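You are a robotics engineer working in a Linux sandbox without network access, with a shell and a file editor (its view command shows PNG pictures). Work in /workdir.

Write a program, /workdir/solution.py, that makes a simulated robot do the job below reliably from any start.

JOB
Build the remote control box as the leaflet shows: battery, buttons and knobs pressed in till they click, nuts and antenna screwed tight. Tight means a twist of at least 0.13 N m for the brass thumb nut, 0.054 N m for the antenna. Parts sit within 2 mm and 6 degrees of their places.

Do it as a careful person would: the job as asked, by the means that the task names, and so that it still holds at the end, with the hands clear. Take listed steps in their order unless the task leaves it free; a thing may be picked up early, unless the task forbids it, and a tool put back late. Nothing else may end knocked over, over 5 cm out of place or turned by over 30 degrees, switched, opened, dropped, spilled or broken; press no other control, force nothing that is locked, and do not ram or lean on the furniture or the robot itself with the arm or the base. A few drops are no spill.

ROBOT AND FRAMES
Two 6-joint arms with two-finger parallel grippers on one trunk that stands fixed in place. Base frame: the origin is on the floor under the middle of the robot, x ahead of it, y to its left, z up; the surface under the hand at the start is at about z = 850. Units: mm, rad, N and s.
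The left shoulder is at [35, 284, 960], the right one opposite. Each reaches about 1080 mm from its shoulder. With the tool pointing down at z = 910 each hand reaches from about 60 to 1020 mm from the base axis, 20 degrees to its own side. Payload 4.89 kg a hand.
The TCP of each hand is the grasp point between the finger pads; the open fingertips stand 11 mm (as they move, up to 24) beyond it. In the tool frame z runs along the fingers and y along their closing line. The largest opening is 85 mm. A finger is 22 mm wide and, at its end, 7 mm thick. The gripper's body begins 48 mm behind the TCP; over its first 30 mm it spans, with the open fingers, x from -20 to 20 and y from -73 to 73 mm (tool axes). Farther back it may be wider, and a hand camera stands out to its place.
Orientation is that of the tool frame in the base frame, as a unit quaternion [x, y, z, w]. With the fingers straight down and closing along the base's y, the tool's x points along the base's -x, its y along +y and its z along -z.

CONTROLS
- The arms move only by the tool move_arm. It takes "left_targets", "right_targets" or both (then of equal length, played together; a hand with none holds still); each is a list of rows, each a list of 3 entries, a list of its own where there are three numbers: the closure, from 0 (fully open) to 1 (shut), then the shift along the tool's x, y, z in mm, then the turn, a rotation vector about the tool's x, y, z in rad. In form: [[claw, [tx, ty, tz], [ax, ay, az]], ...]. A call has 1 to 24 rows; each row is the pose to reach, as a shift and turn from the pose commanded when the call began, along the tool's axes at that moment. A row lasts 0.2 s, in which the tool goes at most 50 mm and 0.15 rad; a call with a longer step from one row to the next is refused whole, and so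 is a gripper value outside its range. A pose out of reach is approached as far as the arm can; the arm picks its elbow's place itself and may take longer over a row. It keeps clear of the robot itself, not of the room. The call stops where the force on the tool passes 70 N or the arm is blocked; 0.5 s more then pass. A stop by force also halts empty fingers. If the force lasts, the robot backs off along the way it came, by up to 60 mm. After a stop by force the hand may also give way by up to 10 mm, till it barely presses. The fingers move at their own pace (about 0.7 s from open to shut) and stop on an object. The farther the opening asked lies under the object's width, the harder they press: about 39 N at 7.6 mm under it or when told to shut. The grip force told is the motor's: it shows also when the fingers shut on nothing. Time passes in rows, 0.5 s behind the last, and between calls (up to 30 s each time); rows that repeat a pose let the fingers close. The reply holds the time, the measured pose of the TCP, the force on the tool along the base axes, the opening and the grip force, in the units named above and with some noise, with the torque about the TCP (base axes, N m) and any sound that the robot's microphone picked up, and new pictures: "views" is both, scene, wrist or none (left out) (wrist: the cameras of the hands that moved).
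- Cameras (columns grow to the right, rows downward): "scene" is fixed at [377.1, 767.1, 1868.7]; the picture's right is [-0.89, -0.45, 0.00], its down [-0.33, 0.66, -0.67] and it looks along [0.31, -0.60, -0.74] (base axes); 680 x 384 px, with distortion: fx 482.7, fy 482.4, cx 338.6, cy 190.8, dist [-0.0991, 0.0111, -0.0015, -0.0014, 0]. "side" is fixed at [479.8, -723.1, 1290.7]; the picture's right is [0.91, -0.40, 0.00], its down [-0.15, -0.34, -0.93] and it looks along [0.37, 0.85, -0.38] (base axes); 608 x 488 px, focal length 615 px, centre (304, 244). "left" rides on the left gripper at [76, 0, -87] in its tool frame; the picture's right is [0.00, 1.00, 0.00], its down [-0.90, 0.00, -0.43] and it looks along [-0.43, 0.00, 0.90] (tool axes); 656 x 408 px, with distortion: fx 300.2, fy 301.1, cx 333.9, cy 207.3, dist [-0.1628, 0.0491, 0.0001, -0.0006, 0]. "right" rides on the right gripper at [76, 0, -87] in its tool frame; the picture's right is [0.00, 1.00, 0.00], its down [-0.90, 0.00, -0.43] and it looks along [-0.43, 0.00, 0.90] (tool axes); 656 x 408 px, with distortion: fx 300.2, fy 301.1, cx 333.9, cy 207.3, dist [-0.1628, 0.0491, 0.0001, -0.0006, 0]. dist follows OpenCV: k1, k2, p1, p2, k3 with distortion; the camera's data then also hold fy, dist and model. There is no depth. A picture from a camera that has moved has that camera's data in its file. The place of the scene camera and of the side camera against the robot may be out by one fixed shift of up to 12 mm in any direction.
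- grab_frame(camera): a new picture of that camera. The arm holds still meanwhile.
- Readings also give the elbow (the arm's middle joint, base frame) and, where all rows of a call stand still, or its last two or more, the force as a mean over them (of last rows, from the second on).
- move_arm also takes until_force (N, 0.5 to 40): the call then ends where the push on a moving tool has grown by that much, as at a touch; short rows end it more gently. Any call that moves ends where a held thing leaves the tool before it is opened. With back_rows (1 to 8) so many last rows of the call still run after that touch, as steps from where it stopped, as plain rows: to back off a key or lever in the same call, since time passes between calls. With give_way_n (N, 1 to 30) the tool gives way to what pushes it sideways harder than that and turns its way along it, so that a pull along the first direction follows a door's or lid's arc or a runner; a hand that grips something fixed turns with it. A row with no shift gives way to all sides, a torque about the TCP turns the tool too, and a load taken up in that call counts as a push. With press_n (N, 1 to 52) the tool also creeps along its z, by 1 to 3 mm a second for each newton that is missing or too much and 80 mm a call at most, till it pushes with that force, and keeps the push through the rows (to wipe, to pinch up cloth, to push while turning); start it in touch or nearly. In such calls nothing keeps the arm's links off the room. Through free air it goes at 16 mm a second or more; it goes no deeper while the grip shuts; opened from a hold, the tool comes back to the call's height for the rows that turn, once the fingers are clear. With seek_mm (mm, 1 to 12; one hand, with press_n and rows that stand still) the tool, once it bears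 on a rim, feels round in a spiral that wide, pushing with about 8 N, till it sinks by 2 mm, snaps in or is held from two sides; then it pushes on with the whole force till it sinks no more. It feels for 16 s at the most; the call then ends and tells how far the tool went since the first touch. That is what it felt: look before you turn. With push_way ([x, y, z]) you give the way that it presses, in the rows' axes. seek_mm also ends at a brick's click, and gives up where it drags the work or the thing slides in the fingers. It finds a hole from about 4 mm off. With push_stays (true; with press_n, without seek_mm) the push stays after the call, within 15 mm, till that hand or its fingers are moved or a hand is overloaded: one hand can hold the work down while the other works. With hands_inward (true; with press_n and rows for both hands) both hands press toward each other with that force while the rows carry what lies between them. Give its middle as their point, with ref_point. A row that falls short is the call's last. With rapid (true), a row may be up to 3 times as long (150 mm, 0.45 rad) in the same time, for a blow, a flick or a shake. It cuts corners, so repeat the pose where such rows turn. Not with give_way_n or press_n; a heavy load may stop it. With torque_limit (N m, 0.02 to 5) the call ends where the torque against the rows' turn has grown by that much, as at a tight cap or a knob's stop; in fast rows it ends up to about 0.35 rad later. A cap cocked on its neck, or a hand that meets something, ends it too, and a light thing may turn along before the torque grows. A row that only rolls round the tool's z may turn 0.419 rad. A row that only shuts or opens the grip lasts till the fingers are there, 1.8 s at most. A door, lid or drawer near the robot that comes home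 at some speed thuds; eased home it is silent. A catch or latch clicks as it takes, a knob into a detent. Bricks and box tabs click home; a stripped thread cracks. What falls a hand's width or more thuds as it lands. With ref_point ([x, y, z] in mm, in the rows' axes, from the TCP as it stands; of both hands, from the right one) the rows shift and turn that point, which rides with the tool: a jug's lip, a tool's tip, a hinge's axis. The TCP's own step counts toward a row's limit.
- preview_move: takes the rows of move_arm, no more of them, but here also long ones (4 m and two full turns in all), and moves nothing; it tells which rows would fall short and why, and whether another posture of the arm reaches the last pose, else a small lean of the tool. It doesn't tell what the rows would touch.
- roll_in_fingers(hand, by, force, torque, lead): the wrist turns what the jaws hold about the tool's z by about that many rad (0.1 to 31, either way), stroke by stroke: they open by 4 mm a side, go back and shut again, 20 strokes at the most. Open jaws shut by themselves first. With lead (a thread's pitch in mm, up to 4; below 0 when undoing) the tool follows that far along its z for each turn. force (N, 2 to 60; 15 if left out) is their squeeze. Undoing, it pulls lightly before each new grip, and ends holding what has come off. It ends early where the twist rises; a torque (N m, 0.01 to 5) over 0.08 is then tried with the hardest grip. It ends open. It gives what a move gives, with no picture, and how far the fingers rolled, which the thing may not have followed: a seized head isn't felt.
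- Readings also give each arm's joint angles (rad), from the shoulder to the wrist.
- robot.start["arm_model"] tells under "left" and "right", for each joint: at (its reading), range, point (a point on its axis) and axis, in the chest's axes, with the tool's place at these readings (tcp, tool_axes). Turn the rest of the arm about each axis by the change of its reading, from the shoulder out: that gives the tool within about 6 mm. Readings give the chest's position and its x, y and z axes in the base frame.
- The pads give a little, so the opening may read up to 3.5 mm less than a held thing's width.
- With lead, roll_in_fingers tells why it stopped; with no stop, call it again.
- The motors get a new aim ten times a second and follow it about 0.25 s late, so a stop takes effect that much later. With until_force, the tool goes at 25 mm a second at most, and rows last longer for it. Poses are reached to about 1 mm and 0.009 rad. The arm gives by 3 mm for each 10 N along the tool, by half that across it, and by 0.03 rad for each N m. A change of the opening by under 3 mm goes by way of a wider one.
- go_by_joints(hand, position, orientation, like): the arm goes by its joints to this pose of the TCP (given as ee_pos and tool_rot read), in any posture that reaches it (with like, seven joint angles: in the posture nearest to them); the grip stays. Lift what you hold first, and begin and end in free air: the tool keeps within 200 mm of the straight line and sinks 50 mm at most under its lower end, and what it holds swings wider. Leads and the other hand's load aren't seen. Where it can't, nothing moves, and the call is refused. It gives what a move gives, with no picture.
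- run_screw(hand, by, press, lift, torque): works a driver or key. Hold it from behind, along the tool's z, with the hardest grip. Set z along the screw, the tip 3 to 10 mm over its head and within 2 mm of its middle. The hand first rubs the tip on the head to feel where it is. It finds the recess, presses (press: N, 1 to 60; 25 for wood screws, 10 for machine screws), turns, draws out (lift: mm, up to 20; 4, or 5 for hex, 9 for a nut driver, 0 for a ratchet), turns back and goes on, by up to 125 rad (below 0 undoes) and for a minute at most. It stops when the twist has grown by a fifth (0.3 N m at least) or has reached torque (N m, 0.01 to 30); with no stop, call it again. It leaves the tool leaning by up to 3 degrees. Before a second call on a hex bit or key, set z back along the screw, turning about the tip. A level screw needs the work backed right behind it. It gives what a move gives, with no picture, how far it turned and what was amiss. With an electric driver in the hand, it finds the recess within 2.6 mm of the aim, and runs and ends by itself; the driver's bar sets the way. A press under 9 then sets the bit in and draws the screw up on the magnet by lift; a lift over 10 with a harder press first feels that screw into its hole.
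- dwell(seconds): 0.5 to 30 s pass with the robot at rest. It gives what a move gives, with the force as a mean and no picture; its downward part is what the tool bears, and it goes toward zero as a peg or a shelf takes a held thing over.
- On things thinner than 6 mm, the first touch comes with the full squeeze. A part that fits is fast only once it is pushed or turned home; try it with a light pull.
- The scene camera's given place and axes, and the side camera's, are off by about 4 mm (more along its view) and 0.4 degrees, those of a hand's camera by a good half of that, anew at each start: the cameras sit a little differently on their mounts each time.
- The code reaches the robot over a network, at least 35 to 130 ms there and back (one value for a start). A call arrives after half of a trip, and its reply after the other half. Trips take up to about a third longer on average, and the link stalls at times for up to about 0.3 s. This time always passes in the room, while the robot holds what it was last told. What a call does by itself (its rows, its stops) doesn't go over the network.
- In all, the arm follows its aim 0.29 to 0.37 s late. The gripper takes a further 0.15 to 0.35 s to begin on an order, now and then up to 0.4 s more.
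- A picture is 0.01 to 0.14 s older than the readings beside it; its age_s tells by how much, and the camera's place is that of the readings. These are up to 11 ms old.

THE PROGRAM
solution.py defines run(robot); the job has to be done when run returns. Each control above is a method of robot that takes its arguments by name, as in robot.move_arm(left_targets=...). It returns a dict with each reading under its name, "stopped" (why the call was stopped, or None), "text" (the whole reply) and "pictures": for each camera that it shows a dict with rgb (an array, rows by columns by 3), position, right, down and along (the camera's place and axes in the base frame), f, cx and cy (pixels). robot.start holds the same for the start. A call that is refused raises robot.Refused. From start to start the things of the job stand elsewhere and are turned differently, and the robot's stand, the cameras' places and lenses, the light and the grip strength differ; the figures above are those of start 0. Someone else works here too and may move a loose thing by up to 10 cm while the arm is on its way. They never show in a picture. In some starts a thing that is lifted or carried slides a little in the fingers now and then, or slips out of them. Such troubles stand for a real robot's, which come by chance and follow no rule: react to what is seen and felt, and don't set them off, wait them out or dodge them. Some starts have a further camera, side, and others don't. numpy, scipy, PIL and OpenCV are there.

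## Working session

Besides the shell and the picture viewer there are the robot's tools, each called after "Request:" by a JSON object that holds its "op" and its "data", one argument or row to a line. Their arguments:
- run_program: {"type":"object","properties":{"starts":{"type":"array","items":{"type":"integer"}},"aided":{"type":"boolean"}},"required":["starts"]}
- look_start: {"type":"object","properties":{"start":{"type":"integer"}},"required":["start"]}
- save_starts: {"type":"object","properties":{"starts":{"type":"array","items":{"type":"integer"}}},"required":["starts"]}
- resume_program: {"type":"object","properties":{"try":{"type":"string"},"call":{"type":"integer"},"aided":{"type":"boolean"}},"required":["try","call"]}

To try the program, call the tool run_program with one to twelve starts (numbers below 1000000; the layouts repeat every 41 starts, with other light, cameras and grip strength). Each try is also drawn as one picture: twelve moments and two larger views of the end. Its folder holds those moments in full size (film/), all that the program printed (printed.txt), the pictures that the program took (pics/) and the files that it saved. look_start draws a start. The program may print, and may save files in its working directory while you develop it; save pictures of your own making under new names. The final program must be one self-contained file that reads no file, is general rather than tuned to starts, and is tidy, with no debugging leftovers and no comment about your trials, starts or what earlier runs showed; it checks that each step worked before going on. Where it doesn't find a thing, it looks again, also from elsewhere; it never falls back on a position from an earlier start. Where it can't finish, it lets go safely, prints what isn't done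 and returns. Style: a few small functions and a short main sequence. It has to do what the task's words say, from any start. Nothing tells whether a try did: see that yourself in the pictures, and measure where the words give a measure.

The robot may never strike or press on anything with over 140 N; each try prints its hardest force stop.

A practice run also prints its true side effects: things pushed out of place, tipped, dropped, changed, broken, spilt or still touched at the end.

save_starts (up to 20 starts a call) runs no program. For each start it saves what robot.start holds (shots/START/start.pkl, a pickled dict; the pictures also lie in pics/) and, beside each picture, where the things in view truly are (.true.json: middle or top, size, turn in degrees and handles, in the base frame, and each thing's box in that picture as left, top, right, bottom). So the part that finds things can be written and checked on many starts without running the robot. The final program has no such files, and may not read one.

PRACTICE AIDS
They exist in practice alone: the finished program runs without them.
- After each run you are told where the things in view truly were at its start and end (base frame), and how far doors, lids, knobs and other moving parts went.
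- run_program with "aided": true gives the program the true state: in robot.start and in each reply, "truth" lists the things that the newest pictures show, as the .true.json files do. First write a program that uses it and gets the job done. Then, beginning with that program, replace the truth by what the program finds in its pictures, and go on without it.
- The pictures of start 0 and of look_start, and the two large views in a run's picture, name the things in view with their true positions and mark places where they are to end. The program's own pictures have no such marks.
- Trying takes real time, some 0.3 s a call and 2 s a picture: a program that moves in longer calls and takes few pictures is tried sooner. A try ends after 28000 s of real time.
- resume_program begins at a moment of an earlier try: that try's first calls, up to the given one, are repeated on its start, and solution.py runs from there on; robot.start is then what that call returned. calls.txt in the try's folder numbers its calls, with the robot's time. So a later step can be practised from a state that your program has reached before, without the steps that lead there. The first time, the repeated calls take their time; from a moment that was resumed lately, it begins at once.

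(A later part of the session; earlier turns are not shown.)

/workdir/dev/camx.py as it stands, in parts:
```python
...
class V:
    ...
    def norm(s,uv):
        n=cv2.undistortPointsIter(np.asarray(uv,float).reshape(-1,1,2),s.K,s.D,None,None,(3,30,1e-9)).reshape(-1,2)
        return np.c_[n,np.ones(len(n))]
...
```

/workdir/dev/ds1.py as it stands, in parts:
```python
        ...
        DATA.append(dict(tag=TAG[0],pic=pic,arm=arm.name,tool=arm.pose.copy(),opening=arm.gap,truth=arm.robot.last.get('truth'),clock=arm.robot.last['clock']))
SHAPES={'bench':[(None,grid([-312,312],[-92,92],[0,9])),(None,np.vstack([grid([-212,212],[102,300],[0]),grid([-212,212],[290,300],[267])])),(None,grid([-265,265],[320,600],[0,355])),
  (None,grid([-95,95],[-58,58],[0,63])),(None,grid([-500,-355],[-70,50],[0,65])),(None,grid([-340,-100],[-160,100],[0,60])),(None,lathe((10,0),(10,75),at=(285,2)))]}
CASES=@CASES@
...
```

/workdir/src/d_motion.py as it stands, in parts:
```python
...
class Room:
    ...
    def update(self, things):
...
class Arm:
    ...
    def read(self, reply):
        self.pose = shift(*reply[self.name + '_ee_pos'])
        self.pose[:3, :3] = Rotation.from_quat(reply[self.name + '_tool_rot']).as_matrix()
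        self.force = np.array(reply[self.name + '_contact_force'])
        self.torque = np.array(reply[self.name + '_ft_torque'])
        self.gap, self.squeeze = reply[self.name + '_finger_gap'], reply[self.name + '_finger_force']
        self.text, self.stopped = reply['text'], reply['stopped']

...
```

Request:
{"op": "run_program", "data": {
  "starts": [0,3,4,8,13,14,15,21,22,27,30,31],
  "aided": true
}}

```text
start 0: the program crashed; ended at 6 s after 3 calls; force stops 0; side effects: none; picture: runs/013_start0/film.png
truly, at the start (base frame, mm): front panel middle [758.0, 302.0, 881.0], turned -2.0 degrees; nine-volt battery middle [760.0, -179.0, 868.0], turned -19.0 degrees; brass thumb nut middle [1052.0, -189.0, 856.0], turned 122.0 degrees; brass thumb nut middle [847.0, -10.0, 865.0], turned -79.0 degrees; green push button middle [789.0, -45.0, 873.0], turned -4.0 degrees; yellow push button middle [890.0, -15.0, 873.0], turned -90.0 degrees; red push button middle [899.0, -144.0, 873.0], turned -165.0 degrees; blue push button middle [989.0, -184.0, 864.0], turned 25.0 degrees; encoder knob middle [849.0, -313.0, 858.0], turned 49.0 degrees; encoder knob middle [799.0, -287.0, 858.0], turned 163.0 degrees; encoder knob middle [875.0, -204.0, 858.0], turned -4.0 degrees; antenna middle [830.0, -165.0, 892.0], turned -90.0 degrees; control case middle [828.0, 120.0, 886.0], turned -90.0 degrees; green project board middle [828.0, 120.0, 861.0], turned -90.0 degrees
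truly, at the end (base frame, mm): front panel middle [758.0, 302.0, 881.0], turned -2.0 degrees; nine-volt battery middle [760.0, -179.0, 868.0], turned -19.0 degrees; brass thumb nut middle [1052.0, -189.0, 856.0], turned 122.0 degrees; brass thumb nut middle [847.0, -10.0, 865.0], turned -79.0 degrees; green push button middle [789.0, -45.0, 873.0], turned -4.0 degrees; yellow push button middle [890.0, -15.0, 873.0], turned -90.0 degrees; red push button middle [899.0, -144.0, 873.0], turned -165.0 degrees; blue push button middle [989.0, -184.0, 864.0], turned 25.0 degrees; encoder knob middle [849.0, -313.0, 858.0], turned 49.0 degrees; encoder knob middle [799.0, -287.0, 858.0], turned 163.0 degrees; encoder knob middle [875.0, -204.0, 858.0], turned -4.0 degrees; antenna middle [830.0, -165.0, 892.0], turned -90.0 degrees; control case middle [828.0, 120.0, 886.0], turned -90.0 degrees; green project board middle [828.0, 120.0, 861.0], turned -90.0 degrees; remote control leaflet middle [1030.0, 126.0, 983.0], turned -90.0 degrees; third-lowest-row centre-right drawer middle [1218.0, 90.0, 1011.0], slid to 0.0 (shut 0.0, open 118.0)
truly, parts that move: third-lowest-row centre-right drawer slides from 0 (shut) to 118 (open) mm: 0 at the start, 0 to 0 on the way, 0 at the end
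Traceback (most recent call last):
  File "solution.py", line 340, in run
    TAG[0]='caseL'; L.look_at(at(0,0,30),130,[-50,0,50])
                    ~~~~~~~~~^^^^^^^^^^^^^^^^^^^^^^^^^^^
  File "solution.py", line 302, in look_at
    views.append(self.look())
                 ~~~~~~~~~^^
  File "solution.py", line 296, in look
    return View(self.robot.grab_frame(camera=self.name)['pictures'][self.name], self)
  File "solution.py", line 327, in __init__
    DATA.append(dict(tag=TAG[0],pic=pic,arm=arm.name,tool=arm.pose.copy(),opening=arm.gap,truth=arm.robot.last.get('truth'),clock=arm.robot.last['clock']))
                                                                                                                                  ~~~~~~~~~~~~~~^^^^^^^^^
KeyError: 'clock'

During handling of the above exception, another exception occurred:

Traceback (most recent call last):
  File "solution.py", line 354, in run
    log('clock',robot.last['clock'],len(DATA))
                ~~~~~~~~~~^^^^^^^^^
KeyError: 'clock'

start 3: the program crashed; ended at 5 s after 3 calls; force stops 0; side effects: none; picture: runs/013_start3/film.png
truly, at the start (base frame, mm): front panel middle [890.0, 72.0, 884.0], turned -135.0 degrees; nine-volt battery middle [554.0, -225.0, 868.0], turned 121.0 degrees; brass thumb nut middle [600.0, -133.0, 865.0], turned -135.0 degrees; brass thumb nut middle [677.0, -188.0, 865.0], turned 56.0 degrees; green push button middle [664.0, -350.0, 864.0], turned 91.0 degrees; yellow push button middle [570.0, -469.0, 864.0], turned 82.0 degrees; red push button middle [503.0, -373.0, 864.0], turned -46.0 degrees; blue push button middle [551.0, -369.0, 863.0], turned -12.0 degrees; encoder knob middle [428.0, -310.0, 858.0], turned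 108.0 degrees; encoder knob middle [719.0, -443.0, 858.0], turned -142.0 degrees; encoder knob middle [464.0, -335.0, 858.0], turned -116.0 degrees; antenna middle [541.0, -279.0, 892.0], turned -135.0 degrees; fifth-lowest-row far-right drawer middle [888.0, -476.0, 1112.0], slid to 4.0 (shut 0.0, open 118.0); fourth-lowest-row far-right drawer middle [891.0, -479.0, 1067.0], slid to 0.0 (shut 0.0, open 118.0); motors drawer middle [891.0, -479.0, 1157.0], slid to 0.0 (shut 0.0, open 118.0); breadboard middle [899.0, -444.0, 1195.0], turned -141.0 degrees
truly, at the end (base frame, mm): front panel middle [890.0, 72.0, 884.0], turned -135.0 degrees; nine-volt battery middle [554.0, -225.0, 868.0], turned 121.0 degrees; brass thumb nut middle [600.0, -133.0, 865.0], turned -135.0 degrees; brass thumb nut middle [677.0, -188.0, 865.0], turned 56.0 degrees; green push button middle [664.0, -350.0, 864.0], turned 91.0 degrees; yellow push button middle [570.0, -469.0, 864.0], turned 82.0 degrees; red push button middle [503.0, -373.0, 864.0], turned -46.0 degrees; blue push button middle [551.0, -369.0, 863.0], turned -12.0 degrees; encoder knob middle [428.0, -310.0, 858.0], turned 108.0 degrees; encoder knob middle [719.0, -443.0, 858.0], turned -142.0 degrees; encoder knob middle [464.0, -335.0, 858.0], turned -116.0 degrees; antenna middle [541.0, -279.0, 892.0], turned -135.0 degrees; control case middle [741.0, -76.0, 886.0], turned -135.0 degrees; green project board middle [741.0, -76.0, 861.0], turned -135.0 degrees; remote control leaflet middle [882.0, -217.0, 983.0], turned -135.0 degrees; third-lowest-row centre-right drawer middle [996.0, -373.0, 1011.0], slid to 0.0 (shut 0.0, open 118.0)
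truly, parts that move: fifth-lowest-row far-right drawer slides from 0 (shut) to 118 (open) mm: 4 at the start, 4 to 4 on the way, 4 at the end; fourth-lowest-row far-right drawer slides from 0 (shut) to 118 (open) mm: 0 at the start, 0 to 0 on the way, 0 at the end; motors drawer slides from 0 (shut) to 118 (open) mm: 0 at the start, 0 to 0 on the way, 0 at the end; third-lowest-row centre-right drawer slides from 0 (shut) to 118 (open) mm: 0 at the start, 0 to 0 on the way, 0 at the end
Traceback (most recent call last):
  File "solution.py", line 340, in run
    TAG[0]='caseL'; L.look_at(at(0,0,30),130,[-50,0,50])
                    ~~~~~~~~~^^^^^^^^^^^^^^^^^^^^^^^^^^^
  File "solution.py", line 302, in look_at
    views.append(self.look())
                 ~~~~~~~~~^^
  File "solution.py", line 296, in look
    return View(self.robot.grab_frame(camera=self.name)['pictures'][self.name], self)
  File "solution.py", line 327, in __init__
    DATA.append(dict(tag=TAG[0],pic=pic,arm=arm.name,tool=arm.pose.copy(),opening=arm.gap,truth=arm.robot.last.get('truth'),clock=arm.robot.last['clock']))
                                                                                                                                  ~~~~~~~~~~~~~~^^^^^^^^^
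KeyError: 'clock'

During handling of the above exception, another exception occurred:

Traceback (most recent call last):
  File "solution.py", line 354, in run
    log('clock',robot.last['clock'],len(DATA))
                ~~~~~~~~~~^^^^^^^^^
KeyError: 'clock'

start 4: the program crashed; ended at 7 s after 3 calls; force stops 0; side effects: none; picture: runs/013_start4/film.png
truly, at the start (base frame, mm): front panel middle [928.0, 272.0, 882.0], turned -159.0 degrees; nine-volt battery middle [578.0, -86.0, 868.0], turned -131.0 degrees; brass thumb nut middle [718.0, -222.0, 856.0], turned 176.0 degrees; brass thumb nut middle [528.0, -193.0, 856.0], turned 67.0 degrees; green push button middle [570.0, -218.0, 864.0], turned 142.0 degrees; yellow push button middle [736.0, -87.0, 873.0], turned 93.0 degrees; red push button middle [632.0, -28.0, 873.0], turned -47.0 degrees; blue push button middle [495.0, -142.0, 864.0], turned -80.0 degrees; encoder knob middle [676.0, -229.0, 860.0], turned -148.0 degrees; encoder knob middle [714.0, -138.0, 867.0], turned 161.0 degrees; encoder knob middle [693.0, -289.0, 858.0], turned 83.0 degrees; antenna middle [612.0, -138.0, 892.0], turned -135.0 degrees
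truly, at the end (base frame, mm): front panel middle [928.0, 272.0, 882.0], turned -159.0 degrees; nine-volt battery middle [578.0, -86.0, 868.0], turned -131.0 degrees; brass thumb nut middle [718.0, -222.0, 856.0], turned 176.0 degrees; brass thumb nut middle [528.0, -193.0, 856.0], turned 67.0 degrees; green push button middle [570.0, -218.0, 864.0], turned 142.0 degrees; yellow push button middle [736.0, -87.0, 873.0], turned 93.0 degrees; red push button middle [632.0, -28.0, 873.0], turned -47.0 degrees; blue push button middle [495.0, -142.0, 864.0], turned -80.0 degrees; encoder knob middle [676.0, -229.0, 860.0], turned -148.0 degrees; encoder knob middle [714.0, -138.0, 867.0], turned 161.0 degrees; encoder knob middle [693.0, -289.0, 858.0], turned 83.0 degrees; antenna middle [612.0, -138.0, 892.0], turned -135.0 degrees; control case middle [812.0, 65.0, 886.0], turned -135.0 degrees; green project board middle [812.0, 65.0, 861.0], turned -135.0 degrees; remote control leaflet middle [953.0, -76.0, 983.0], turned -135.0 degrees; fourth-lowest-row fifth-from-left drawer middle [1088.0, -211.0, 1067.0], slid to 0.0 (shut 0.0, open 118.0)
truly, parts that move: door lever turns from 0 (shut) to 40 (open) degrees: -0 at the start, -0 to -0 on the way, -0 at the end; fourth-lowest-row fifth-from-left drawer slides from 0 (shut) to 118 (open) mm: 0 at the start, 0 to 0 on the way, 0 at the end
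Traceback (most recent call last):
  File "solution.py", line 340, in run
    TAG[0]='caseL'; L.look_at(at(0,0,30),130,[-50,0,50])
                    ~~~~~~~~~^^^^^^^^^^^^^^^^^^^^^^^^^^^
  File "solution.py", line 302, in look_at
    views.append(self.look())
                 ~~~~~~~~~^^
  File "solution.py", line 296, in look
    return View(self.robot.grab_frame(camera=self.name)['pictures'][self.name], self)
  File "solution.py", line 327, in __init__
    DATA.append(dict(tag=TAG[0],pic=pic,arm=arm.name,tool=arm.pose.copy(),opening=arm.gap,truth=arm.robot.last.get('truth'),clock=arm.robot.last['clock']))
                                                                                                                                  ~~~~~~~~~~~~~~^^^^^^^^^
KeyError: 'clock'

During handling of the above exception, another exception occurred:

Traceback (most recent call last):
  File "solution.py", line 354, in run
    log('clock',robot.last['clock'],len(DATA))
                ~~~~~~~~~~^^^^^^^^^
KeyError: 'clock'

start 8: the program crashed; ended at 6 s after 3 calls; force stops 0; side effects: none; picture: runs/013_start8/film.png
truly, at the start (base frame, mm): front panel middle [916.0, 136.0, 881.0], turned -100.0 degrees; nine-volt battery middle [533.0, -256.0, 864.0], turned -30.0 degrees; brass thumb nut middle [769.0, -406.0, 856.0], turned -152.0 degrees; brass thumb nut middle [651.0, -175.0, 865.0], turned -168.0 degrees; green push button middle [689.0, -286.0, 873.0], turned -135.0 degrees; yellow push button middle [561.0, -402.0, 864.0], turned 168.0 degrees; red push button middle [725.0, -251.0, 873.0], turned -135.0 degrees; blue push button middle [582.0, -306.0, 864.0], turned -163.0 degrees; encoder knob middle [667.0, -392.0, 858.0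], turned -161.0 degrees; encoder knob middle [655.0, -239.0, 867.0], turned 125.0 degrees; encoder knob middle [698.0, -335.0, 862.0], turned 155.0 degrees; antenna middle [612.0, -279.0, 892.0], turned -135.0 degrees; control case middle [812.0, -76.0, 886.0], turned -135.0 degrees; green project board middle [812.0, -76.0, 861.0], turned -135.0 degrees
truly, at the end (base frame, mm): front panel middle [916.0, 136.0, 881.0], turned -100.0 degrees; nine-volt battery middle [533.0, -256.0, 864.0], turned -30.0 degrees; brass thumb nut middle [769.0, -406.0, 856.0], turned -152.0 degrees; brass thumb nut middle [651.0, -175.0, 865.0], turned -168.0 degrees; green push button middle [689.0, -286.0, 873.0], turned -135.0 degrees; yellow push button middle [561.0, -402.0, 864.0], turned 168.0 degrees; red push button middle [725.0, -251.0, 873.0], turned -135.0 degrees; blue push button middle [582.0, -306.0, 864.0], turned -163.0 degrees; encoder knob middle [667.0, -392.0, 858.0], turned -161.0 degrees; encoder knob middle [655.0, -239.0, 867.0], turned 125.0 degrees; encoder knob middle [698.0, -335.0, 862.0], turned 155.0 degrees; antenna middle [612.0, -279.0, 892.0], turned -135.0 degrees; control case middle [812.0, -76.0, 886.0], turned -135.0 degrees; green project board middle [812.0, -76.0, 861.0], turned -135.0 degrees; remote control leaflet middle [953.0, -218.0, 983.0], turned -135.0 degrees; battery box middle [957.0, -421.0, 1013.0], turned -136.0 degrees
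Traceback (most recent call last):
  File "solution.py", line 340, in run
    TAG[0]='caseL'; L.look_at(at(0,0,30),130,[-50,0,50])
                    ~~~~~~~~~^^^^^^^^^^^^^^^^^^^^^^^^^^^
  File "solution.py", line 302, in look_at
    views.append(self.look())
                 ~~~~~~~~~^^
  File "solution.py", line 296, in look
    return View(self.robot.grab_frame(camera=self.name)['pictures'][self.name], self)
  File "solution.py", line 327, in __init__
    DATA.append(dict(tag=TAG[0],pic=pic,arm=arm.name,tool=arm.pose.copy(),opening=arm.gap,truth=arm.robot.last.get('truth'),clock=arm.robot.last['clock']))
                                                                                                                                  ~~~~~~~~~~~~~~^^^^^^^^^
KeyError: 'clock'

During handling of the above exception, another exception occurred:

Traceback (most recent call last):
  File "solution.py", line 354, in run
    log('clock',robot.last['clock'],len(DATA))
                ~~~~~~~~~~^^^^^^^^^
KeyError: 'clock'

start 13: the program crashed; ended at 6 s after 3 calls; force stops 0; side effects: none; picture: runs/013_start13/film.png
truly, at the start (base frame, mm): front panel middle [712.0, 261.0, 882.0], turned -163.0 degrees; nine-volt battery middle [715.0, -175.0, 868.0], turned -98.0 degrees; brass thumb nut middle [718.0, -70.0, 865.0], turned -90.0 degrees; brass thumb nut middle [813.0, -58.0, 865.0], turned -118.0 degrees; green push button middle [1048.0, -220.0, 864.0], turned -162.0 degrees; yellow push button middle [757.0, -71.0, 873.0], turned -19.0 degrees; red push button middle [805.0, -296.0, 864.0], turned 22.0 degrees; blue push button middle [814.0, -160.0, 873.0], turned -33.0 degrees; encoder knob middle [724.0, -269.0, 858.0], turned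 -100.0 degrees; encoder knob middle [834.0, -102.0, 867.0], turned 129.0 degrees; encoder knob middle [881.0, -307.0, 858.0], turned -178.0 degrees; antenna middle [780.0, -215.0, 892.0], turned -90.0 degrees; control case middle [778.0, 70.0, 886.0], turned -90.0 degrees; green project board middle [778.0, 70.0, 861.0], turned -90.0 degrees; sweep button middle [737.0, 458.0, 883.0], slid to -0.0 (shut 0.0, open 3.0)
truly, at the end (base frame, mm): front panel middle [712.0, 261.0, 882.0], turned -163.0 degrees; nine-volt battery middle [715.0, -175.0, 868.0], turned -98.0 degrees; brass thumb nut middle [718.0, -70.0, 865.0], turned -90.0 degrees; brass thumb nut middle [813.0, -58.0, 865.0], turned -118.0 degrees; green push button middle [1048.0, -220.0, 864.0], turned -162.0 degrees; yellow push button middle [757.0, -71.0, 873.0], turned -19.0 degrees; red push button middle [805.0, -296.0, 864.0], turned 22.0 degrees; blue push button middle [814.0, -160.0, 873.0], turned -33.0 degrees; encoder knob middle [724.0, -269.0, 858.0], turned -100.0 degrees; encoder knob middle [834.0, -102.0, 867.0], turned 129.0 degrees; encoder knob middle [881.0, -307.0, 858.0], turned -178.0 degrees; antenna middle [780.0, -215.0, 892.0], turned -90.0 degrees; control case middle [778.0, 70.0, 886.0], turned -90.0 degrees; green project board middle [778.0, 70.0, 861.0], turned -90.0 degrees; remote control leaflet middle [978.0, 70.0, 983.0], turned -90.0 degrees; battery box middle [1124.0, -71.0, 1013.0], turned -91.0 degrees
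truly, parts that move: sweep button slides from 0 (shut) to 3 (open) mm: -0 at the start, -0 to -0 on the way, -0 at the end
Traceback (most recent call last):
  File "solution.py", line 340, in run
    TAG[0]='caseL'; L.look_at(at(0,0,30),130,[-50,0,50])
                    ~~~~~~~~~^^^^^^^^^^^^^^^^^^^^^^^^^^^
  File "solution.py", line 302, in look_at
    views.append(self.look())
                 ~~~~~~~~~^^
  File "solution.py", line 296, in look
    return View(self.robot.grab_frame(camera=self.name)['pictures'][self.name], self)
  File "solution.py", line 327, in __init__
    DATA.append(dict(tag=TAG[0],pic=pic,arm=arm.name,tool=arm.pose.copy(),opening=arm.gap,truth=arm.robot.last.get('truth'),clock=arm.robot.last['clock']))
                                                                                                                                  ~~~~~~~~~~~~~~^^^^^^^^^
KeyError: 'clock'

During handling of the above exception, another exception occurred:

Traceback (most recent call last):
  File "solution.py", line 354, in run
    log('clock',robot.last['clock'],len(DATA))
                ~~~~~~~~~~^^^^^^^^^
KeyError: 'clock'

start 14: the program crashed; ended at 6 s after 3 calls; force stops 0; side effects: none; picture: runs/013_start14/film.png
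truly, at the start (base frame, mm): front panel middle [957.0, 236.0, 881.0], turned -55.0 degrees; nine-volt battery middle [550.0, -204.0, 859.0], turned 86.0 degrees; brass thumb nut middle [641.0, -112.0, 865.0], turned -86.0 degrees; brass thumb nut middle [690.0, -124.0, 865.0], turned 58.0 degrees; green push button middle [789.0, -308.0, 864.0], turned 176.0 degrees; yellow push button middle [692.0, -49.0, 873.0], turned -147.0 degrees; red push button middle [736.0, -344.0, 864.0], turned -26.0 degrees; blue push button middle [721.0, -89.0, 873.0], turned 118.0 degrees; encoder knob middle [982.0, 70.0, 867.0], turned -70.0 degrees; encoder knob middle [720.0, -162.0, 867.0], turned 71.0 degrees; encoder knob middle [630.0, -211.0, 858.0], turned 69.0 degrees; antenna middle [647.0, -173.0, 892.0], turned -135.0 degrees
truly, at the end (base frame, mm): front panel middle [957.0, 236.0, 881.0], turned -55.0 degrees; nine-volt battery middle [550.0, -204.0, 859.0], turned 86.0 degrees; brass thumb nut middle [641.0, -112.0, 865.0], turned -86.0 degrees; brass thumb nut middle [690.0, -124.0, 865.0], turned 58.0 degrees; green push button middle [789.0, -308.0, 864.0], turned 176.0 degrees; yellow push button middle [692.0, -49.0, 873.0], turned -147.0 degrees; red push button middle [736.0, -344.0, 864.0], turned -26.0 degrees; blue push button middle [721.0, -89.0, 873.0], turned 118.0 degrees; encoder knob middle [982.0, 70.0, 867.0], turned -70.0 degrees; encoder knob middle [720.0, -162.0, 867.0], turned 71.0 degrees; encoder knob middle [630.0, -211.0, 858.0], turned 69.0 degrees; antenna middle [647.0, -173.0, 892.0], turned -135.0 degrees; control case middle [847.0, 30.0, 886.0], turned -135.0 degrees; green project board middle [847.0, 30.0, 861.0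], turned -135.0 degrees; remote control leaflet middle [988.0, -111.0, 983.0], turned -135.0 degrees; wide printed plate middle [1077.0, -242.0, 1000.0], turned -135.0 degrees
Traceback (most recent call last):
  File "solution.py", line 340, in run
    TAG[0]='caseL'; L.look_at(at(0,0,30),130,[-50,0,50])
                    ~~~~~~~~~^^^^^^^^^^^^^^^^^^^^^^^^^^^
  File "solution.py", line 302, in look_at
    views.append(self.look())
                 ~~~~~~~~~^^
  File "solution.py", line 296, in look
    return View(self.robot.grab_frame(camera=self.name)['pictures'][self.name], self)
  File "solution.py", line 327, in __init__
    DATA.append(dict(tag=TAG[0],pic=pic,arm=arm.name,tool=arm.pose.copy(),opening=arm.gap,truth=arm.robot.last.get('truth'),clock=arm.robot.last['clock']))
                                                                                                                                  ~~~~~~~~~~~~~~^^^^^^^^^
KeyError: 'clock'

During handling of the above exception, another exception occurred:

Traceback (most recent call last):
  File "solution.py", line 354, in run
    log('clock',robot.last['clock'],len(DATA))
                ~~~~~~~~~~^^^^^^^^^
KeyError: 'clock'

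start 15: the program crashed; ended at 5 s after 3 calls; force stops 0; side effects: none; picture: runs/013_start15/film.png
truly, at the start (base frame, mm): front panel middle [885.0, 88.0, 883.0], turned 121.0 degrees; nine-volt battery middle [540.0, -279.0, 868.0], turned -37.0 degrees; brass thumb nut middle [591.0, -377.0, 859.0], turned -101.0 degrees; brass thumb nut middle [497.0, -351.0, 856.0], turned 54.0 degrees; green push button middle [627.0, -196.0, 873.0], turned -63.0 degrees; yellow push button middle [725.0, -251.0, 873.0], turned -135.0 degrees; red push button middle [636.0, -256.0, 873.0], turned 15.0 degrees; blue push button middle [726.0, -463.0, 864.0], turned 73.0 degrees; encoder knob middle [677.0, -360.0, 858.0], turned -69.0 degrees; encoder knob middle [551.0, -342.0, 862.0], turned 51.0 degrees; encoder knob middle [652.0, -424.0, 858.0], turned -86.0 degrees; antenna middle [576.0, -315.0, 892.0], turned -135.0 degrees; fifth-lowest-row far-right drawer middle [924.0, -511.0, 1112.0], slid to 4.0 (shut 0.0, open 118.0); fourth-lowest-row far-right drawer middle [926.0, -514.0, 1067.0], slid to 0.0 (shut 0.0, open 118.0); motors drawer middle [926.0, -514.0, 1157.0], slid to 0.0 (shut 0.0, open 118.0); breadboard middle [934.0, -480.0, 1195.0], turned -141.0 degrees
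truly, at the end (base frame, mm): front panel middle [885.0, 88.0, 883.0], turned 121.0 degrees; nine-volt battery middle [540.0, -279.0, 868.0], turned -37.0 degrees; brass thumb nut middle [591.0, -377.0, 859.0], turned -101.0 degrees; brass thumb nut middle [497.0, -351.0, 856.0], turned 54.0 degrees; green push button middle [627.0, -196.0, 873.0], turned -63.0 degrees; yellow push button middle [725.0, -251.0, 873.0], turned -135.0 degrees; red push button middle [636.0, -256.0, 873.0], turned 15.0 degrees; blue push button middle [726.0, -463.0, 864.0], turned 73.0 degrees; encoder knob middle [677.0, -360.0, 858.0], turned -69.0 degrees; encoder knob middle [551.0, -342.0, 862.0], turned 51.0 degrees; encoder knob middle [652.0, -424.0, 858.0], turned -86.0 degrees; antenna middle [576.0, -315.0, 892.0], turned -135.0 degrees; control case middle [776.0, -112.0, 886.0], turned -135.0 degrees; green project board middle [776.0, -112.0, 861.0], turned -135.0 degrees; remote control leaflet middle [918.0, -253.0, 983.0], turned -135.0 degrees; narrow perfboard middle [930.0, -456.0, 962.0], turned -135.0 degrees
truly, parts that move: fifth-lowest-row far-right drawer slides from 0 (shut) to 118 (open) mm: 4 at the start, 4 to 4 on the way, 4 at the end; fourth-lowest-row far-right drawer slides from 0 (shut) to 118 (open) mm: 0 at the start, 0 to 0 on the way, 0 at the end; motors drawer slides from 0 (shut) to 118 (open) mm: 0 at the start, 0 to 0 on the way, 0 at the end
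Traceback (most recent call last):
  File "solution.py", line 340, in run
    TAG[0]='caseL'; L.look_at(at(0,0,30),130,[-50,0,50])
                    ~~~~~~~~~^^^^^^^^^^^^^^^^^^^^^^^^^^^
  File "solution.py", line 302, in look_at
    views.append(self.look())
                 ~~~~~~~~~^^
  File "solution.py", line 296, in look
    return View(self.robot.grab_frame(camera=self.name)['pictures'][self.name], self)
  File "solution.py", line 327, in __init__
    DATA.append(dict(tag=TAG[0],pic=pic,arm=arm.name,tool=arm.pose.copy(),opening=arm.gap,truth=arm.robot.last.get('truth'),clock=arm.robot.last['clock']))
                                                                                                                                  ~~~~~~~~~~~~~~^^^^^^^^^
KeyError: 'clock'

During handling of the above exception, another exception occurred:

Traceback (most recent call last):
  File "solution.py", line 354, in run
    log('clock',robot.last['clock'],len(DATA))
                ~~~~~~~~~~^^^^^^^^^
KeyError: 'clock'

start 21: the program crashed; ended at 6 s after 3 calls; force stops 0; side effects: none; picture: runs/013_start21/film.png
truly, at the start (base frame, mm): front panel middle [778.0, 280.0, 884.0], turned -90.0 degrees; nine-volt battery middle [720.0, -202.0, 868.0], turned -86.0 degrees; brass thumb nut middle [878.0, -188.0, 858.0], turned -16.0 degrees; brass thumb nut middle [804.0, -284.0, 856.0], turned -127.0 degrees; green push button middle [845.0, -264.0, 863.0], turned 150.0 degrees; yellow push button middle [840.0, -65.0, 873.0], turned -90.0 degrees; red push button middle [792.0, -114.0, 873.0], turned 48.0 degrees; blue push button middle [838.0, -336.0, 864.0], turned 125.0 degrees; encoder knob middle [966.0, -193.0, 858.0], turned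 -169.0 degrees; encoder knob middle [922.0, -170.0, 858.0], turned 168.0 degrees; encoder knob middle [714.0, -147.0, 867.0], turned -22.0 degrees; antenna middle [780.0, -215.0, 892.0], turned -90.0 degrees; control case middle [778.0, 70.0, 886.0], turned -90.0 degrees; green project board middle [778.0, 70.0, 861.0], turned -90.0 degrees
truly, at the end (base frame, mm): front panel middle [778.0, 280.0, 884.0], turned -90.0 degrees; nine-volt battery middle [720.0, -202.0, 868.0], turned -86.0 degrees; brass thumb nut middle [878.0, -188.0, 858.0], turned -16.0 degrees; brass thumb nut middle [804.0, -284.0, 856.0], turned -127.0 degrees; green push button middle [845.0, -264.0, 863.0], turned 150.0 degrees; yellow push button middle [840.0, -65.0, 873.0], turned -90.0 degrees; red push button middle [792.0, -114.0, 873.0], turned 48.0 degrees; blue push button middle [838.0, -336.0, 864.0], turned 125.0 degrees; encoder knob middle [966.0, -193.0, 858.0], turned -169.0 degrees; encoder knob middle [922.0, -170.0, 858.0], turned 168.0 degrees; encoder knob middle [714.0, -147.0, 867.0], turned -22.0 degrees; antenna middle [780.0, -215.0, 892.0], turned -90.0 degrees; control case middle [778.0, 70.0, 886.0], turned -90.0 degrees; green project board middle [778.0, 70.0, 861.0], turned -90.0 degrees; remote control leaflet middle [978.0, 70.0, 983.0], turned -90.0 degrees; fourth-lowest-row fifth-from-left drawer middle [1169.0, 70.0, 1067.0], slid to 0.0 (shut 0.0, open 118.0)
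truly, parts that move: fourth-lowest-row fifth-from-left drawer slides from 0 (shut) to 118 (open) mm: 0 at the start, 0 to 0 on the way, 0 at the end
Traceback (most recent call last):
  File "solution.py", line 340, in run
    TAG[0]='caseL'; L.look_at(at(0,0,30),130,[-50,0,50])
                    ~~~~~~~~~^^^^^^^^^^^^^^^^^^^^^^^^^^^
  File "solution.py", line 302, in look_at
    views.append(self.look())
                 ~~~~~~~~~^^
  File "solution.py", line 296, in look
    return View(self.robot.grab_frame(camera=self.name)['pictures'][self.name], self)
  File "solution.py", line 327, in __init__
    DATA.append(dict(tag=TAG[0],pic=pic,arm=arm.name,tool=arm.pose.copy(),opening=arm.gap,truth=arm.robot.last.get('truth'),clock=arm.robot.last['clock']))
                                                                                                                                  ~~~~~~~~~~~~~~^^^^^^^^^
KeyError: 'clock'

During handling of the above exception, another exception occurred:

Traceback (most recent call last):
  File "solution.py", line 354, in run
    log('clock',robot.last['clock'],len(DATA))
                ~~~~~~~~~~^^^^^^^^^
KeyError: 'clock'

start 22: the program crashed; ended at 5 s after 3 calls; force stops 0; side effects: none; picture: runs/013_start22/film.png
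truly, at the start (base frame, mm): front panel middle [678.0, 280.0, 884.0], turned -90.0 degrees; nine-volt battery middle [628.0, -180.0, 868.0], turned 10.0 degrees; brass thumb nut middle [618.0, -70.0, 865.0], turned -90.0 degrees; brass thumb nut middle [640.0, -318.0, 856.0], turned 133.0 degrees; green push button middle [613.0, -112.0, 873.0], turned 100.0 degrees; yellow push button middle [717.0, -115.0, 873.0], turned 178.0 degrees; red push button middle [850.0, -188.0, 864.0], turned 172.0 degrees; blue push button middle [902.0, -193.0, 864.0], turned 58.0 degrees; encoder knob middle [654.0, -61.0, 867.0], turned -152.0 degrees; encoder knob middle [599.0, -264.0, 860.0], turned -7.0 degrees; encoder knob middle [768.0, -295.0, 858.0], turned 176.0 degrees; antenna middle [680.0, -215.0, 892.0], turned -90.0 degrees; control case middle [678.0, 70.0, 886.0], turned -90.0 degrees; green project board middle [678.0, 70.0, 861.0], turned -90.0 degrees; sweep button middle [637.0, 458.0, 883.0], slid to -0.0 (shut 0.0, open 3.0); battery pack middle [691.0, 462.0, 896.0], turned -90.0 degrees
truly, at the end (base frame, mm): front panel middle [678.0, 280.0, 884.0], turned -90.0 degrees; nine-volt battery middle [628.0, -180.0, 868.0], turned 10.0 degrees; brass thumb nut middle [618.0, -70.0, 865.0], turned -90.0 degrees; brass thumb nut middle [640.0, -318.0, 856.0], turned 133.0 degrees; green push button middle [613.0, -112.0, 873.0], turned 100.0 degrees; yellow push button middle [717.0, -115.0, 873.0], turned 178.0 degrees; red push button middle [850.0, -188.0, 864.0], turned 172.0 degrees; blue push button middle [902.0, -193.0, 864.0], turned 58.0 degrees; encoder knob middle [654.0, -61.0, 867.0], turned -152.0 degrees; encoder knob middle [599.0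, -264.0, 860.0], turned -7.0 degrees; encoder knob middle [768.0, -295.0, 858.0], turned 176.0 degrees; antenna middle [680.0, -215.0, 892.0], turned -90.0 degrees; control case middle [678.0, 70.0, 886.0], turned -90.0 degrees; green project board middle [678.0, 70.0, 861.0], turned -90.0 degrees; remote control leaflet middle [878.0, 70.0, 983.0], turned -90.0 degrees; battery box middle [1024.0, -71.0, 1013.0], turned -91.0 degrees
truly, parts that move: sweep button slides from 0 (shut) to 3 (open) mm: -0 at the start, -0 to -0 on the way, -0 at the end
Traceback (most recent call last):
  File "solution.py", line 340, in run
    TAG[0]='caseL'; L.look_at(at(0,0,30),130,[-50,0,50])
                    ~~~~~~~~~^^^^^^^^^^^^^^^^^^^^^^^^^^^
  File "solution.py", line 302, in look_at
    views.append(self.look())
                 ~~~~~~~~~^^
  File "solution.py", line 296, in look
    return View(self.robot.grab_frame(camera=self.name)['pictures'][self.name], self)
  File "solution.py", line 327, in __init__
    DATA.append(dict(tag=TAG[0],pic=pic,arm=arm.name,tool=arm.pose.copy(),opening=arm.gap,truth=arm.robot.last.get('truth'),clock=arm.robot.last['clock']))
                                                                                                                                  ~~~~~~~~~~~~~~^^^^^^^^^
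KeyError: 'clock'

During handling of the above exception, another exception occurred:

Traceback (most recent call last):
  File "solution.py", line 354, in run
    log('clock',robot.last['clock'],len(DATA))
                ~~~~~~~~~~^^^^^^^^^
KeyError: 'clock'

start 27: the program crashed; ended at 6 s after 3 calls; force stops 0; side effects: none; picture: runs/013_start27/film.png
truly, at the start (base frame, mm): front panel middle [1031.0, 72.0, 884.0], turned -135.0 degrees; nine-volt battery middle [585.0, -325.0, 859.0], turned -95.0 degrees; brass thumb nut middle [764.0, -138.0, 865.0], turned -67.0 degrees; brass thumb nut middle [771.0, -406.0, 856.0], turned -86.0 degrees; green push button middle [791.0, -260.0, 873.0], turned 34.0 degrees; yellow push button middle [834.0, -392.0, 864.0], turned -163.0 degrees; red push button middle [828.0, -210.0, 873.0], turned -22.0 degrees; blue push button middle [665.0, -236.0, 873.0], turned -131.0 degrees; encoder knob middle [663.0, -386.0, 858.0], turned -16.0 degrees; encoder knob middle [765.0, -222.0, 867.0], turned 165.0 degrees; encoder knob middle [716.0, -324.0, 867.0], turned 7.0 degrees; antenna middle [682.0, -279.0, 892.0], turned -135.0 degrees
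truly, at the end (base frame, mm): front panel middle [1031.0, 72.0, 884.0], turned -135.0 degrees; nine-volt battery middle [585.0, -325.0, 859.0], turned -95.0 degrees; brass thumb nut middle [764.0, -138.0, 865.0], turned -67.0 degrees; brass thumb nut middle [771.0, -406.0, 856.0], turned -86.0 degrees; green push button middle [791.0, -260.0, 873.0], turned 34.0 degrees; yellow push button middle [834.0, -392.0, 864.0], turned -163.0 degrees; red push button middle [828.0, -210.0, 873.0], turned -22.0 degrees; blue push button middle [665.0, -236.0, 873.0], turned -131.0 degrees; encoder knob middle [663.0, -386.0, 858.0], turned -16.0 degrees; encoder knob middle [765.0, -222.0, 867.0], turned 165.0 degrees; encoder knob middle [716.0, -324.0, 867.0], turned 7.0 degrees; antenna middle [682.0, -279.0, 892.0], turned -135.0 degrees; control case middle [882.0, -76.0, 886.0], turned -135.0 degrees; green project board middle [882.0, -76.0, 861.0], turned -135.0 degrees; remote control leaflet middle [1038.0, -209.0, 983.0], turned -135.0 degrees; sweep button middle [1128.0, 227.0, 883.0], slid to -0.0 (shut 0.0, open 3.0)
truly, parts that move: sweep button slides from 0 (shut) to 3 (open) mm: -0 at the start, -0 to -0 on the way, -0 at the end
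Traceback (most recent call last):
  File "solution.py", line 340, in run
    TAG[0]='caseL'; L.look_at(at(0,0,30),130,[-50,0,50])
                    ~~~~~~~~~^^^^^^^^^^^^^^^^^^^^^^^^^^^
  File "solution.py", line 302, in look_at
    views.append(self.look())
                 ~~~~~~~~~^^
  File "solution.py", line 296, in look
    return View(self.robot.grab_frame(camera=self.name)['pictures'][self.name], self)
  File "solution.py", line 327, in __init__
    DATA.append(dict(tag=TAG[0],pic=pic,arm=arm.name,tool=arm.pose.copy(),opening=arm.gap,truth=arm.robot.last.get('truth'),clock=arm.robot.last['clock']))
                                                                                                                                  ~~~~~~~~~~~~~~^^^^^^^^^
KeyError: 'clock'

During handling of the above exception, another exception occurred:

Traceback (most recent call last):
  File "solution.py", line 354, in run
    log('clock',robot.last['clock'],len(DATA))
                ~~~~~~~~~~^^^^^^^^^
KeyError: 'clock'

start 30: the program crashed; ended at 6 s after 3 calls; force stops 0; side effects: none; picture: runs/013_start30/film.png
truly, at the start (base frame, mm): front panel middle [960.0, 214.0, 884.0], turned -135.0 degrees; nine-volt battery middle [539.0, -105.0, 867.0], turned 39.0 degrees; brass thumb nut middle [673.0, -226.0, 856.0], turned -104.0 degrees; brass thumb nut middle [727.0, -249.0, 856.0], turned -57.0 degrees; green push button middle [672.0, -93.0, 873.0], turned 50.0 degrees; yellow push button middle [733.0, -78.0, 873.0], turned 90.0 degrees; red push button middle [692.0, -316.0, 864.0], turned -80.0 degrees; blue push button middle [597.0, -283.0, 864.0], turned 129.0 degrees; encoder knob middle [716.0, -30.0, 867.0], turned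 -135.0 degrees; encoder knob middle [539.0, -173.0, 858.0], turned 167.0 degrees; encoder knob middle [625.0, -72.0, 867.0], turned 29.0 degrees; antenna middle [612.0, -138.0, 892.0], turned -135.0 degrees; fifth-lowest-row far-right drawer middle [959.0, -334.0, 1112.0], slid to 4.0 (shut 0.0, open 118.0); motors drawer middle [962.0, -337.0, 1157.0], slid to 0.0 (shut 0.0, open 118.0); latch bolt middle [773.0, -688.0, 940.0], slid to -0.0 (shut 0.0, open 10.0); fourth-lowest-row far-right drawer middle [962.0, -337.0, 1067.0], slid to 0.0 (shut 0.0, open 118.0)
truly, at the end (base frame, mm): front panel middle [960.0, 214.0, 884.0], turned -135.0 degrees; nine-volt battery middle [539.0, -105.0, 867.0], turned 39.0 degrees; brass thumb nut middle [673.0, -226.0, 856.0], turned -104.0 degrees; brass thumb nut middle [727.0, -249.0, 856.0], turned -57.0 degrees; green push button middle [672.0, -93.0, 873.0], turned 50.0 degrees; yellow push button middle [733.0, -78.0, 873.0], turned 90.0 degrees; red push button middle [692.0, -316.0, 864.0], turned -80.0 degrees; blue push button middle [597.0, -283.0, 864.0], turned 129.0 degrees; encoder knob middle [716.0, -30.0, 867.0], turned -135.0 degrees; encoder knob middle [539.0, -173.0, 858.0], turned 167.0 degrees; encoder knob middle [625.0, -72.0, 867.0], turned 29.0 degrees; antenna middle [612.0, -138.0, 892.0], turned -135.0 degrees; control case middle [812.0, 65.0, 886.0], turned -135.0 degrees; green project board middle [812.0, 65.0, 861.0], turned -135.0 degrees; remote control leaflet middle [925.0, -109.0, 983.0], turned -136.0 degrees; third-lowest-row centre-right drawer middle [1067.0, -232.0, 1011.0], slid to 0.0 (shut 0.0, open 118.0)
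truly, parts that move: fifth-lowest-row far-right drawer slides from 0 (shut) to 118 (open) mm: 4 at the start, 4 to 4 on the way, 4 at the end; motors drawer slides from 0 (shut) to 118 (open) mm: 0 at the start, 0 to 0 on the way, 0 at the end; latch bolt slides from 0 (shut) to 10 (open) mm: -0 at the start, -0 to -0 on the way, -0 at the end; fourth-lowest-row far-right drawer slides from 0 (shut) to 118 (open) mm: 0 at the start, 0 to 0 on the way, 0 at the end; door lever turns from 0 (shut) to 40 (open) degrees: -0 at the start, -0 to -0 on the way, -0 at the end; third-lowest-row centre-right drawer slides from 0 (shut) to 118 (open) mm: 0 at the start, 0 to 0 on the way, 0 at the end
Traceback (most recent call last):
  File "solution.py", line 340, in run
    TAG[0]='caseL'; L.look_at(at(0,0,30),130,[-50,0,50])
                    ~~~~~~~~~^^^^^^^^^^^^^^^^^^^^^^^^^^^
  File "solution.py", line 302, in look_at
    views.append(self.look())
                 ~~~~~~~~~^^
  File "solution.py", line 296, in look
    return View(self.robot.grab_frame(camera=self.name)['pictures'][self.name], self)
  File "solution.py", line 327, in __init__
    DATA.append(dict(tag=TAG[0],pic=pic,arm=arm.name,tool=arm.pose.copy(),opening=arm.gap,truth=arm.robot.last.get('truth'),clock=arm.robot.last['clock']))
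                                                                                                                                  ~~~~~~~~~~~~~~^^^^^^^^^
KeyError: 'clock'

During handling of the above exception, another exception occurred:

Traceback (most recent call last):
  File "solution.py", line 354, in run
    log('clock',robot.last['clock'],len(DATA))
                ~~~~~~~~~~^^^^^^^^^
KeyError: 'clock'

start 31: the program crashed; ended at 6 s after 3 calls; force stops 0; side effects: none; picture: runs/013_start31/film.png
truly, at the start (base frame, mm): front panel middle [984.0, 196.0, 884.0], turned 172.0 degrees; nine-volt battery middle [740.0, -83.0, 868.0], turned 141.0 degrees; brass thumb nut middle [706.0, -27.0, 865.0], turned -135.0 degrees; brass thumb nut middle [783.0, -348.0, 856.0], turned -154.0 degrees; green push button middle [574.0, -172.0, 863.0], turned 145.0 degrees; yellow push button middle [727.0, -162.0, 873.0], turned 111.0 degrees; red push button middle [668.0, -121.0, 873.0], turned 21.0 degrees; blue push button middle [689.0, -216.0, 873.0], turned -135.0 degrees; encoder knob middle [827.0, -327.0, 858.0], turned 28.0 degrees; encoder knob middle [540.0, -184.0, 858.0], turned 43.0 degrees; encoder knob middle [623.0, -271.0, 858.0], turned 37.0 degrees; antenna middle [647.0, -173.0, 892.0], turned -135.0 degrees; light switch middle [927.0, -565.0, 1111.0], turned to 26.0 degrees (shut -26.0, open 26.0); fifth-lowest-row far-right drawer middle [994.0, -370.0, 1112.0], slid to 4.0 (shut 0.0, open 118.0); motors drawer middle [997.0, -373.0, 1157.0], slid to 0.0 (shut 0.0, open 118.0); fourth-lowest-row far-right drawer middle [997.0, -373.0, 1067.0], slid to 0.0 (shut 0.0, open 118.0)
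truly, at the end (base frame, mm): front panel middle [984.0, 196.0, 884.0], turned 172.0 degrees; nine-volt battery middle [740.0, -83.0, 868.0], turned 141.0 degrees; brass thumb nut middle [706.0, -27.0, 865.0], turned -135.0 degrees; brass thumb nut middle [783.0, -348.0, 856.0], turned -154.0 degrees; green push button middle [574.0, -172.0, 863.0], turned 145.0 degrees; yellow push button middle [727.0, -162.0, 873.0], turned 111.0 degrees; red push button middle [668.0, -121.0, 873.0], turned 21.0 degrees; blue push button middle [689.0, -216.0, 873.0], turned -135.0 degrees; encoder knob middle [827.0, -327.0, 858.0], turned 28.0 degrees; encoder knob middle [540.0, -184.0, 858.0], turned 43.0 degrees; encoder knob middle [623.0, -271.0, 858.0], turned 37.0 degrees; antenna middle [647.0, -173.0, 892.0], turned -135.0 degrees; control case middle [847.0, 30.0, 886.0], turned -135.0 degrees; green project board middle [847.0, 30.0, 861.0], turned -135.0 degrees; remote control leaflet middle [988.0, -111.0, 983.0], turned -135.0 degrees; battery box middle [993.0, -315.0, 1013.0], turned -136.0 degrees
truly, parts that move: light switch turns from -26 (shut) to 26 (open) degrees: 26 at the start, 26 to 26 on the way, 26 at the end; fifth-lowest-row far-right drawer slides from 0 (shut) to 118 (open) mm: 4 at the start, 4 to 4 on the way, 4 at the end; motors drawer slides from 0 (shut) to 118 (open) mm: 0 at the start, 0 to 0 on the way, 0 at the end; fourth-lowest-row far-right drawer slides from 0 (shut) to 118 (open) mm: 0 at the start, 0 to 0 on the way, 0 at the end
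Traceback (most recent call last):
  File "solution.py", line 340, in run
    TAG[0]='caseL'; L.look_at(at(0,0,30),130,[-50,0,50])
                    ~~~~~~~~~^^^^^^^^^^^^^^^^^^^^^^^^^^^
  File "solution.py", line 302, in look_at
    views.append(self.look())
                 ~~~~~~~~~^^
  File "solution.py", line 296, in look
    return View(self.robot.grab_frame(camera=self.name)['pictures'][self.name], self)
  File "solution.py", line 327, in __init__
    DATA.append(dict(tag=TAG[0],pic=pic,arm=arm.name,tool=arm.pose.copy(),opening=arm.gap,truth=arm.robot.last.get('truth'),clock=arm.robot.last['clock']))
                                                                                                                                  ~~~~~~~~~~~~~~^^^^^^^^^
KeyError: 'clock'

During handling of the above exception, another exception occurred:

Traceback (most recent call last):
  File "solution.py", line 354, in run
    log('clock',robot.last['clock'],len(DATA))
                ~~~~~~~~~~^^^^^^^^^
KeyError: 'clock'
```

```bash
cd /workdir; for d in runs/*/; do [ -f $d/data.pkl ] && echo $d $(cat $d/log.txt); done
```

```text
(no output)
```

```bash
cd /workdir && cat > dev/mock.py <<'E'
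"""Kinematics-only stand-in for the robot."""
import pickle, numpy as np
from scipy.spatial.transform import Rotation as Rot
class Refused(Exception): pass
class Mock:
    Refused=Refused
    def __init__(s,start):
        s.start=pickle.load(open(f'/workdir/shots/{start}/start.pkl','rb')); s.clock=0; s.T={}; s.gap={}; s.calls=0; s.pics=0
        for n in ('left','right'):
            T=np.eye(4); T[:3,3]=s.start[n+'_ee_pos']; T[:3,:3]=Rot.from_quat(s.start[n+'_tool_rot']).as_matrix(); s.T[n]=T; s.gap[n]=85
    def reply(s,stopped=None,text=''):
        r=dict(clock=round(s.clock,1),stopped=stopped,text=text)
        for n,T in s.T.items():
            r.update({n+'_ee_pos':T[:3,3].tolist(),n+'_tool_rot':Rot.from_matrix(T[:3,:3]).as_quat().tolist(),n+'_contact_force':[0,0,0],n+'_ft_torque':[0,0,0],n+'_finger_gap':s.gap[n],n+'_finger_force':0})
        return r
    def move_arm(s,left_targets=None,right_targets=None,**k):
        s.calls+=1
        for n,rows in (('left',left_targets),('right',right_targets)):
            if rows is None: continue
            assert 1<=len(rows)<=24
            T0=s.T[n]; last=np.eye(4); m=3 if k.get('rapid') else 1
            for c,t,w in rows:
                assert 0<=c<=1
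                D=np.eye(4); D[:3,3]=t; D[:3,:3]=Rot.from_rotvec(w).as_matrix()
                E=np.linalg.inv(last)@D; a=Rot.from_matrix(E[:3,:3]).as_rotvec()
                assert np.linalg.norm(E[:3,3])<=50*m,('step',E[:3,3])
                assert np.linalg.norm(a)<=0.15*m or (np.linalg.norm(a[:2])<1e-3 and abs(a[2])<0.419),('turn',a)
                last=D; s.clock+=0.2
            s.T[n]=T0@last; s.gap[n]=85*(1-c); s.clock+=0.7
        return s.reply()
    def grab_frame(s,camera):
        s.pics+=1
        return dict(pictures={camera:dict(s.start['pictures'][camera])},text='',truth=[])
E
sed -i "s/,clock=arm.robot.last\['clock'\]//; s/log('clock',robot.last\['clock'\],len(DATA))/log('views',len(DATA))/; s/grid(\[-212,212\],\[102,300\]/grid([-230,255],[102,300]/; s/grid(\[-212,212\],\[290,300\]/grid([-230,255],[290,300]/" dev/ds1.py
python3 - <<'E'
import re,os,time
old=open('solution.py').read()
cases=re.search(r'^CASES=(.*)$',old,re.M).group(1)
src=open('src/a_geometry.py').read()+open('src/d_motion.py').read()+open('dev/ds1.py').read().replace('@CASES@',cases)
open('solution.py','w').write(src)
import sys; sys.path.insert(0,'/workdir/dev')
from mock import Mock
os.makedirs('/tmp/m',exist_ok=True); os.chdir('/tmp/m')
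for s in [0, 3, 4, 8, 13, 14, 15, 21, 22, 27, 30, 31]:
    g={}; exec(compile(src,'solution.py','exec'),g); m=Mock(s); t=time.time()
    try: g['run'](m)
    except Exception as e: print('EXC',repr(e))
    print(s,round(m.clock),m.calls,m.pics,round(time.time()-t,1),open('log.txt').read().strip())
E
```

```text
0 91 38 35 3.7 views 35
3 91 38 35 3.9 views 35
4 93 38 35 3.8 views 35
8 91 38 35 3.7 views 35
13 92 38 35 3.4 views 35
14 93 38 35 3.5 views 35
15 89 38 35 3.4 views 35
21 91 38 35 3.6 views 35
22 92 38 35 4.3 views 35
27 92 38 35 3.0 views 35
30 91 38 35 3.4 views 35
31 94 38 35 3.4 views 35
```

Request:
{"op": "run_program", "data": {
  "starts": [30],
  "aided": true
}}

```text
start 30: the program ran to its end; ended at 103 s after 73 calls; force stops 0; side effects: none; picture: runs/014_start30/film.png
truly, at the start (base frame, mm): front panel middle [960.0, 214.0, 884.0], turned -135.0 degrees; nine-volt battery middle [539.0, -105.0, 867.0], turned 39.0 degrees; brass thumb nut middle [673.0, -226.0, 856.0], turned -104.0 degrees; brass thumb nut middle [727.0, -249.0, 856.0], turned -57.0 degrees; green push button middle [672.0, -93.0, 873.0], turned 50.0 degrees; yellow push button middle [733.0, -78.0, 873.0], turned 90.0 degrees; red push button middle [692.0, -316.0, 864.0], turned -80.0 degrees; blue push button middle [597.0, -283.0, 864.0], turned 129.0 degrees; encoder knob middle [716.0, -30.0, 867.0], turned -135.0 degrees; encoder knob middle [539.0, -173.0, 858.0], turned 167.0 degrees; encoder knob middle [625.0, -72.0, 867.0], turned 29.0 degrees; antenna middle [612.0, -138.0, 892.0], turned -135.0 degrees; fifth-lowest-row far-right drawer middle [959.0, -334.0, 1112.0], slid to 4.0 (shut 0.0, open 118.0); motors drawer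 middle [962.0, -337.0, 1157.0], slid to 0.0 (shut 0.0, open 118.0); latch bolt middle [773.0, -688.0, 940.0], slid to -0.0 (shut 0.0, open 10.0); fourth-lowest-row far-right drawer middle [962.0, -337.0, 1067.0], slid to 0.0 (shut 0.0, open 118.0)
truly, at the end (base frame, mm): front panel middle [960.0, 214.0, 884.0], turned -135.0 degrees; nine-volt battery middle [539.0, -105.0, 867.0], turned 39.0 degrees; brass thumb nut middle [673.0, -226.0, 856.0], turned -104.0 degrees; brass thumb nut middle [727.0, -249.0, 856.0], turned -57.0 degrees; green push button middle [672.0, -93.0, 873.0], turned 50.0 degrees; yellow push button middle [733.0, -78.0, 873.0], turned 90.0 degrees; red push button middle [692.0, -316.0, 864.0], turned -80.0 degrees; blue push button middle [597.0, -283.0, 864.0], turned 129.0 degrees; encoder knob middle [716.0, -30.0, 867.0], turned -135.0 degrees; encoder knob middle [539.0, -173.0, 858.0], turned 167.0 degrees; encoder knob middle [625.0, -72.0, 867.0], turned 29.0 degrees; antenna middle [612.0, -138.0, 892.0], turned -135.0 degrees; door lever middle [699.0, -762.0, 940.0], turned to -0.0 degrees (shut 0.0, open 40.0); light switch middle [892.0, -529.0, 1111.0], turned to 26.0 degrees (shut -26.0, open 26.0)
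truly, parts that move: fifth-lowest-row far-right drawer slides from 0 (shut) to 118 (open) mm: 4 at the start, 4 to 4 on the way, 4 at the end; motors drawer slides from 0 (shut) to 118 (open) mm: 0 at the start, 0 to 0 on the way, 0 at the end; latch bolt slides from 0 (shut) to 10 (open) mm: -0 at the start, -0 to -0 on the way, -0 at the end; fourth-lowest-row far-right drawer slides from 0 (shut) to 118 (open) mm: 0 at the start, 0 to 0 on the way, 0 at the end; door lever turns from 0 (shut) to 40 (open) degrees: -0 at the start, -0 to -0 on the way, -0 at the end; sweep button slides from 0 (shut) to 3 (open) mm: -0 at the start, -0 to -0 on the way, -0 at the end; third-lowest-row centre-right drawer slides from 0 (shut) to 118 (open) mm: 0 at the start, 0 to 0 on the way, 0 at the end; third-lowest-row far-right drawer slides from 0 (shut) to 118 (open) mm: 0 at the start, 0 to 0 on the way, 0 at the end
```

```bash
cd /workdir; for d in runs/*/; do [ -f $d/data.pkl ] && echo $d $(cat $d/log.txt); done
```

```text
runs/014_start30/ views 35
```

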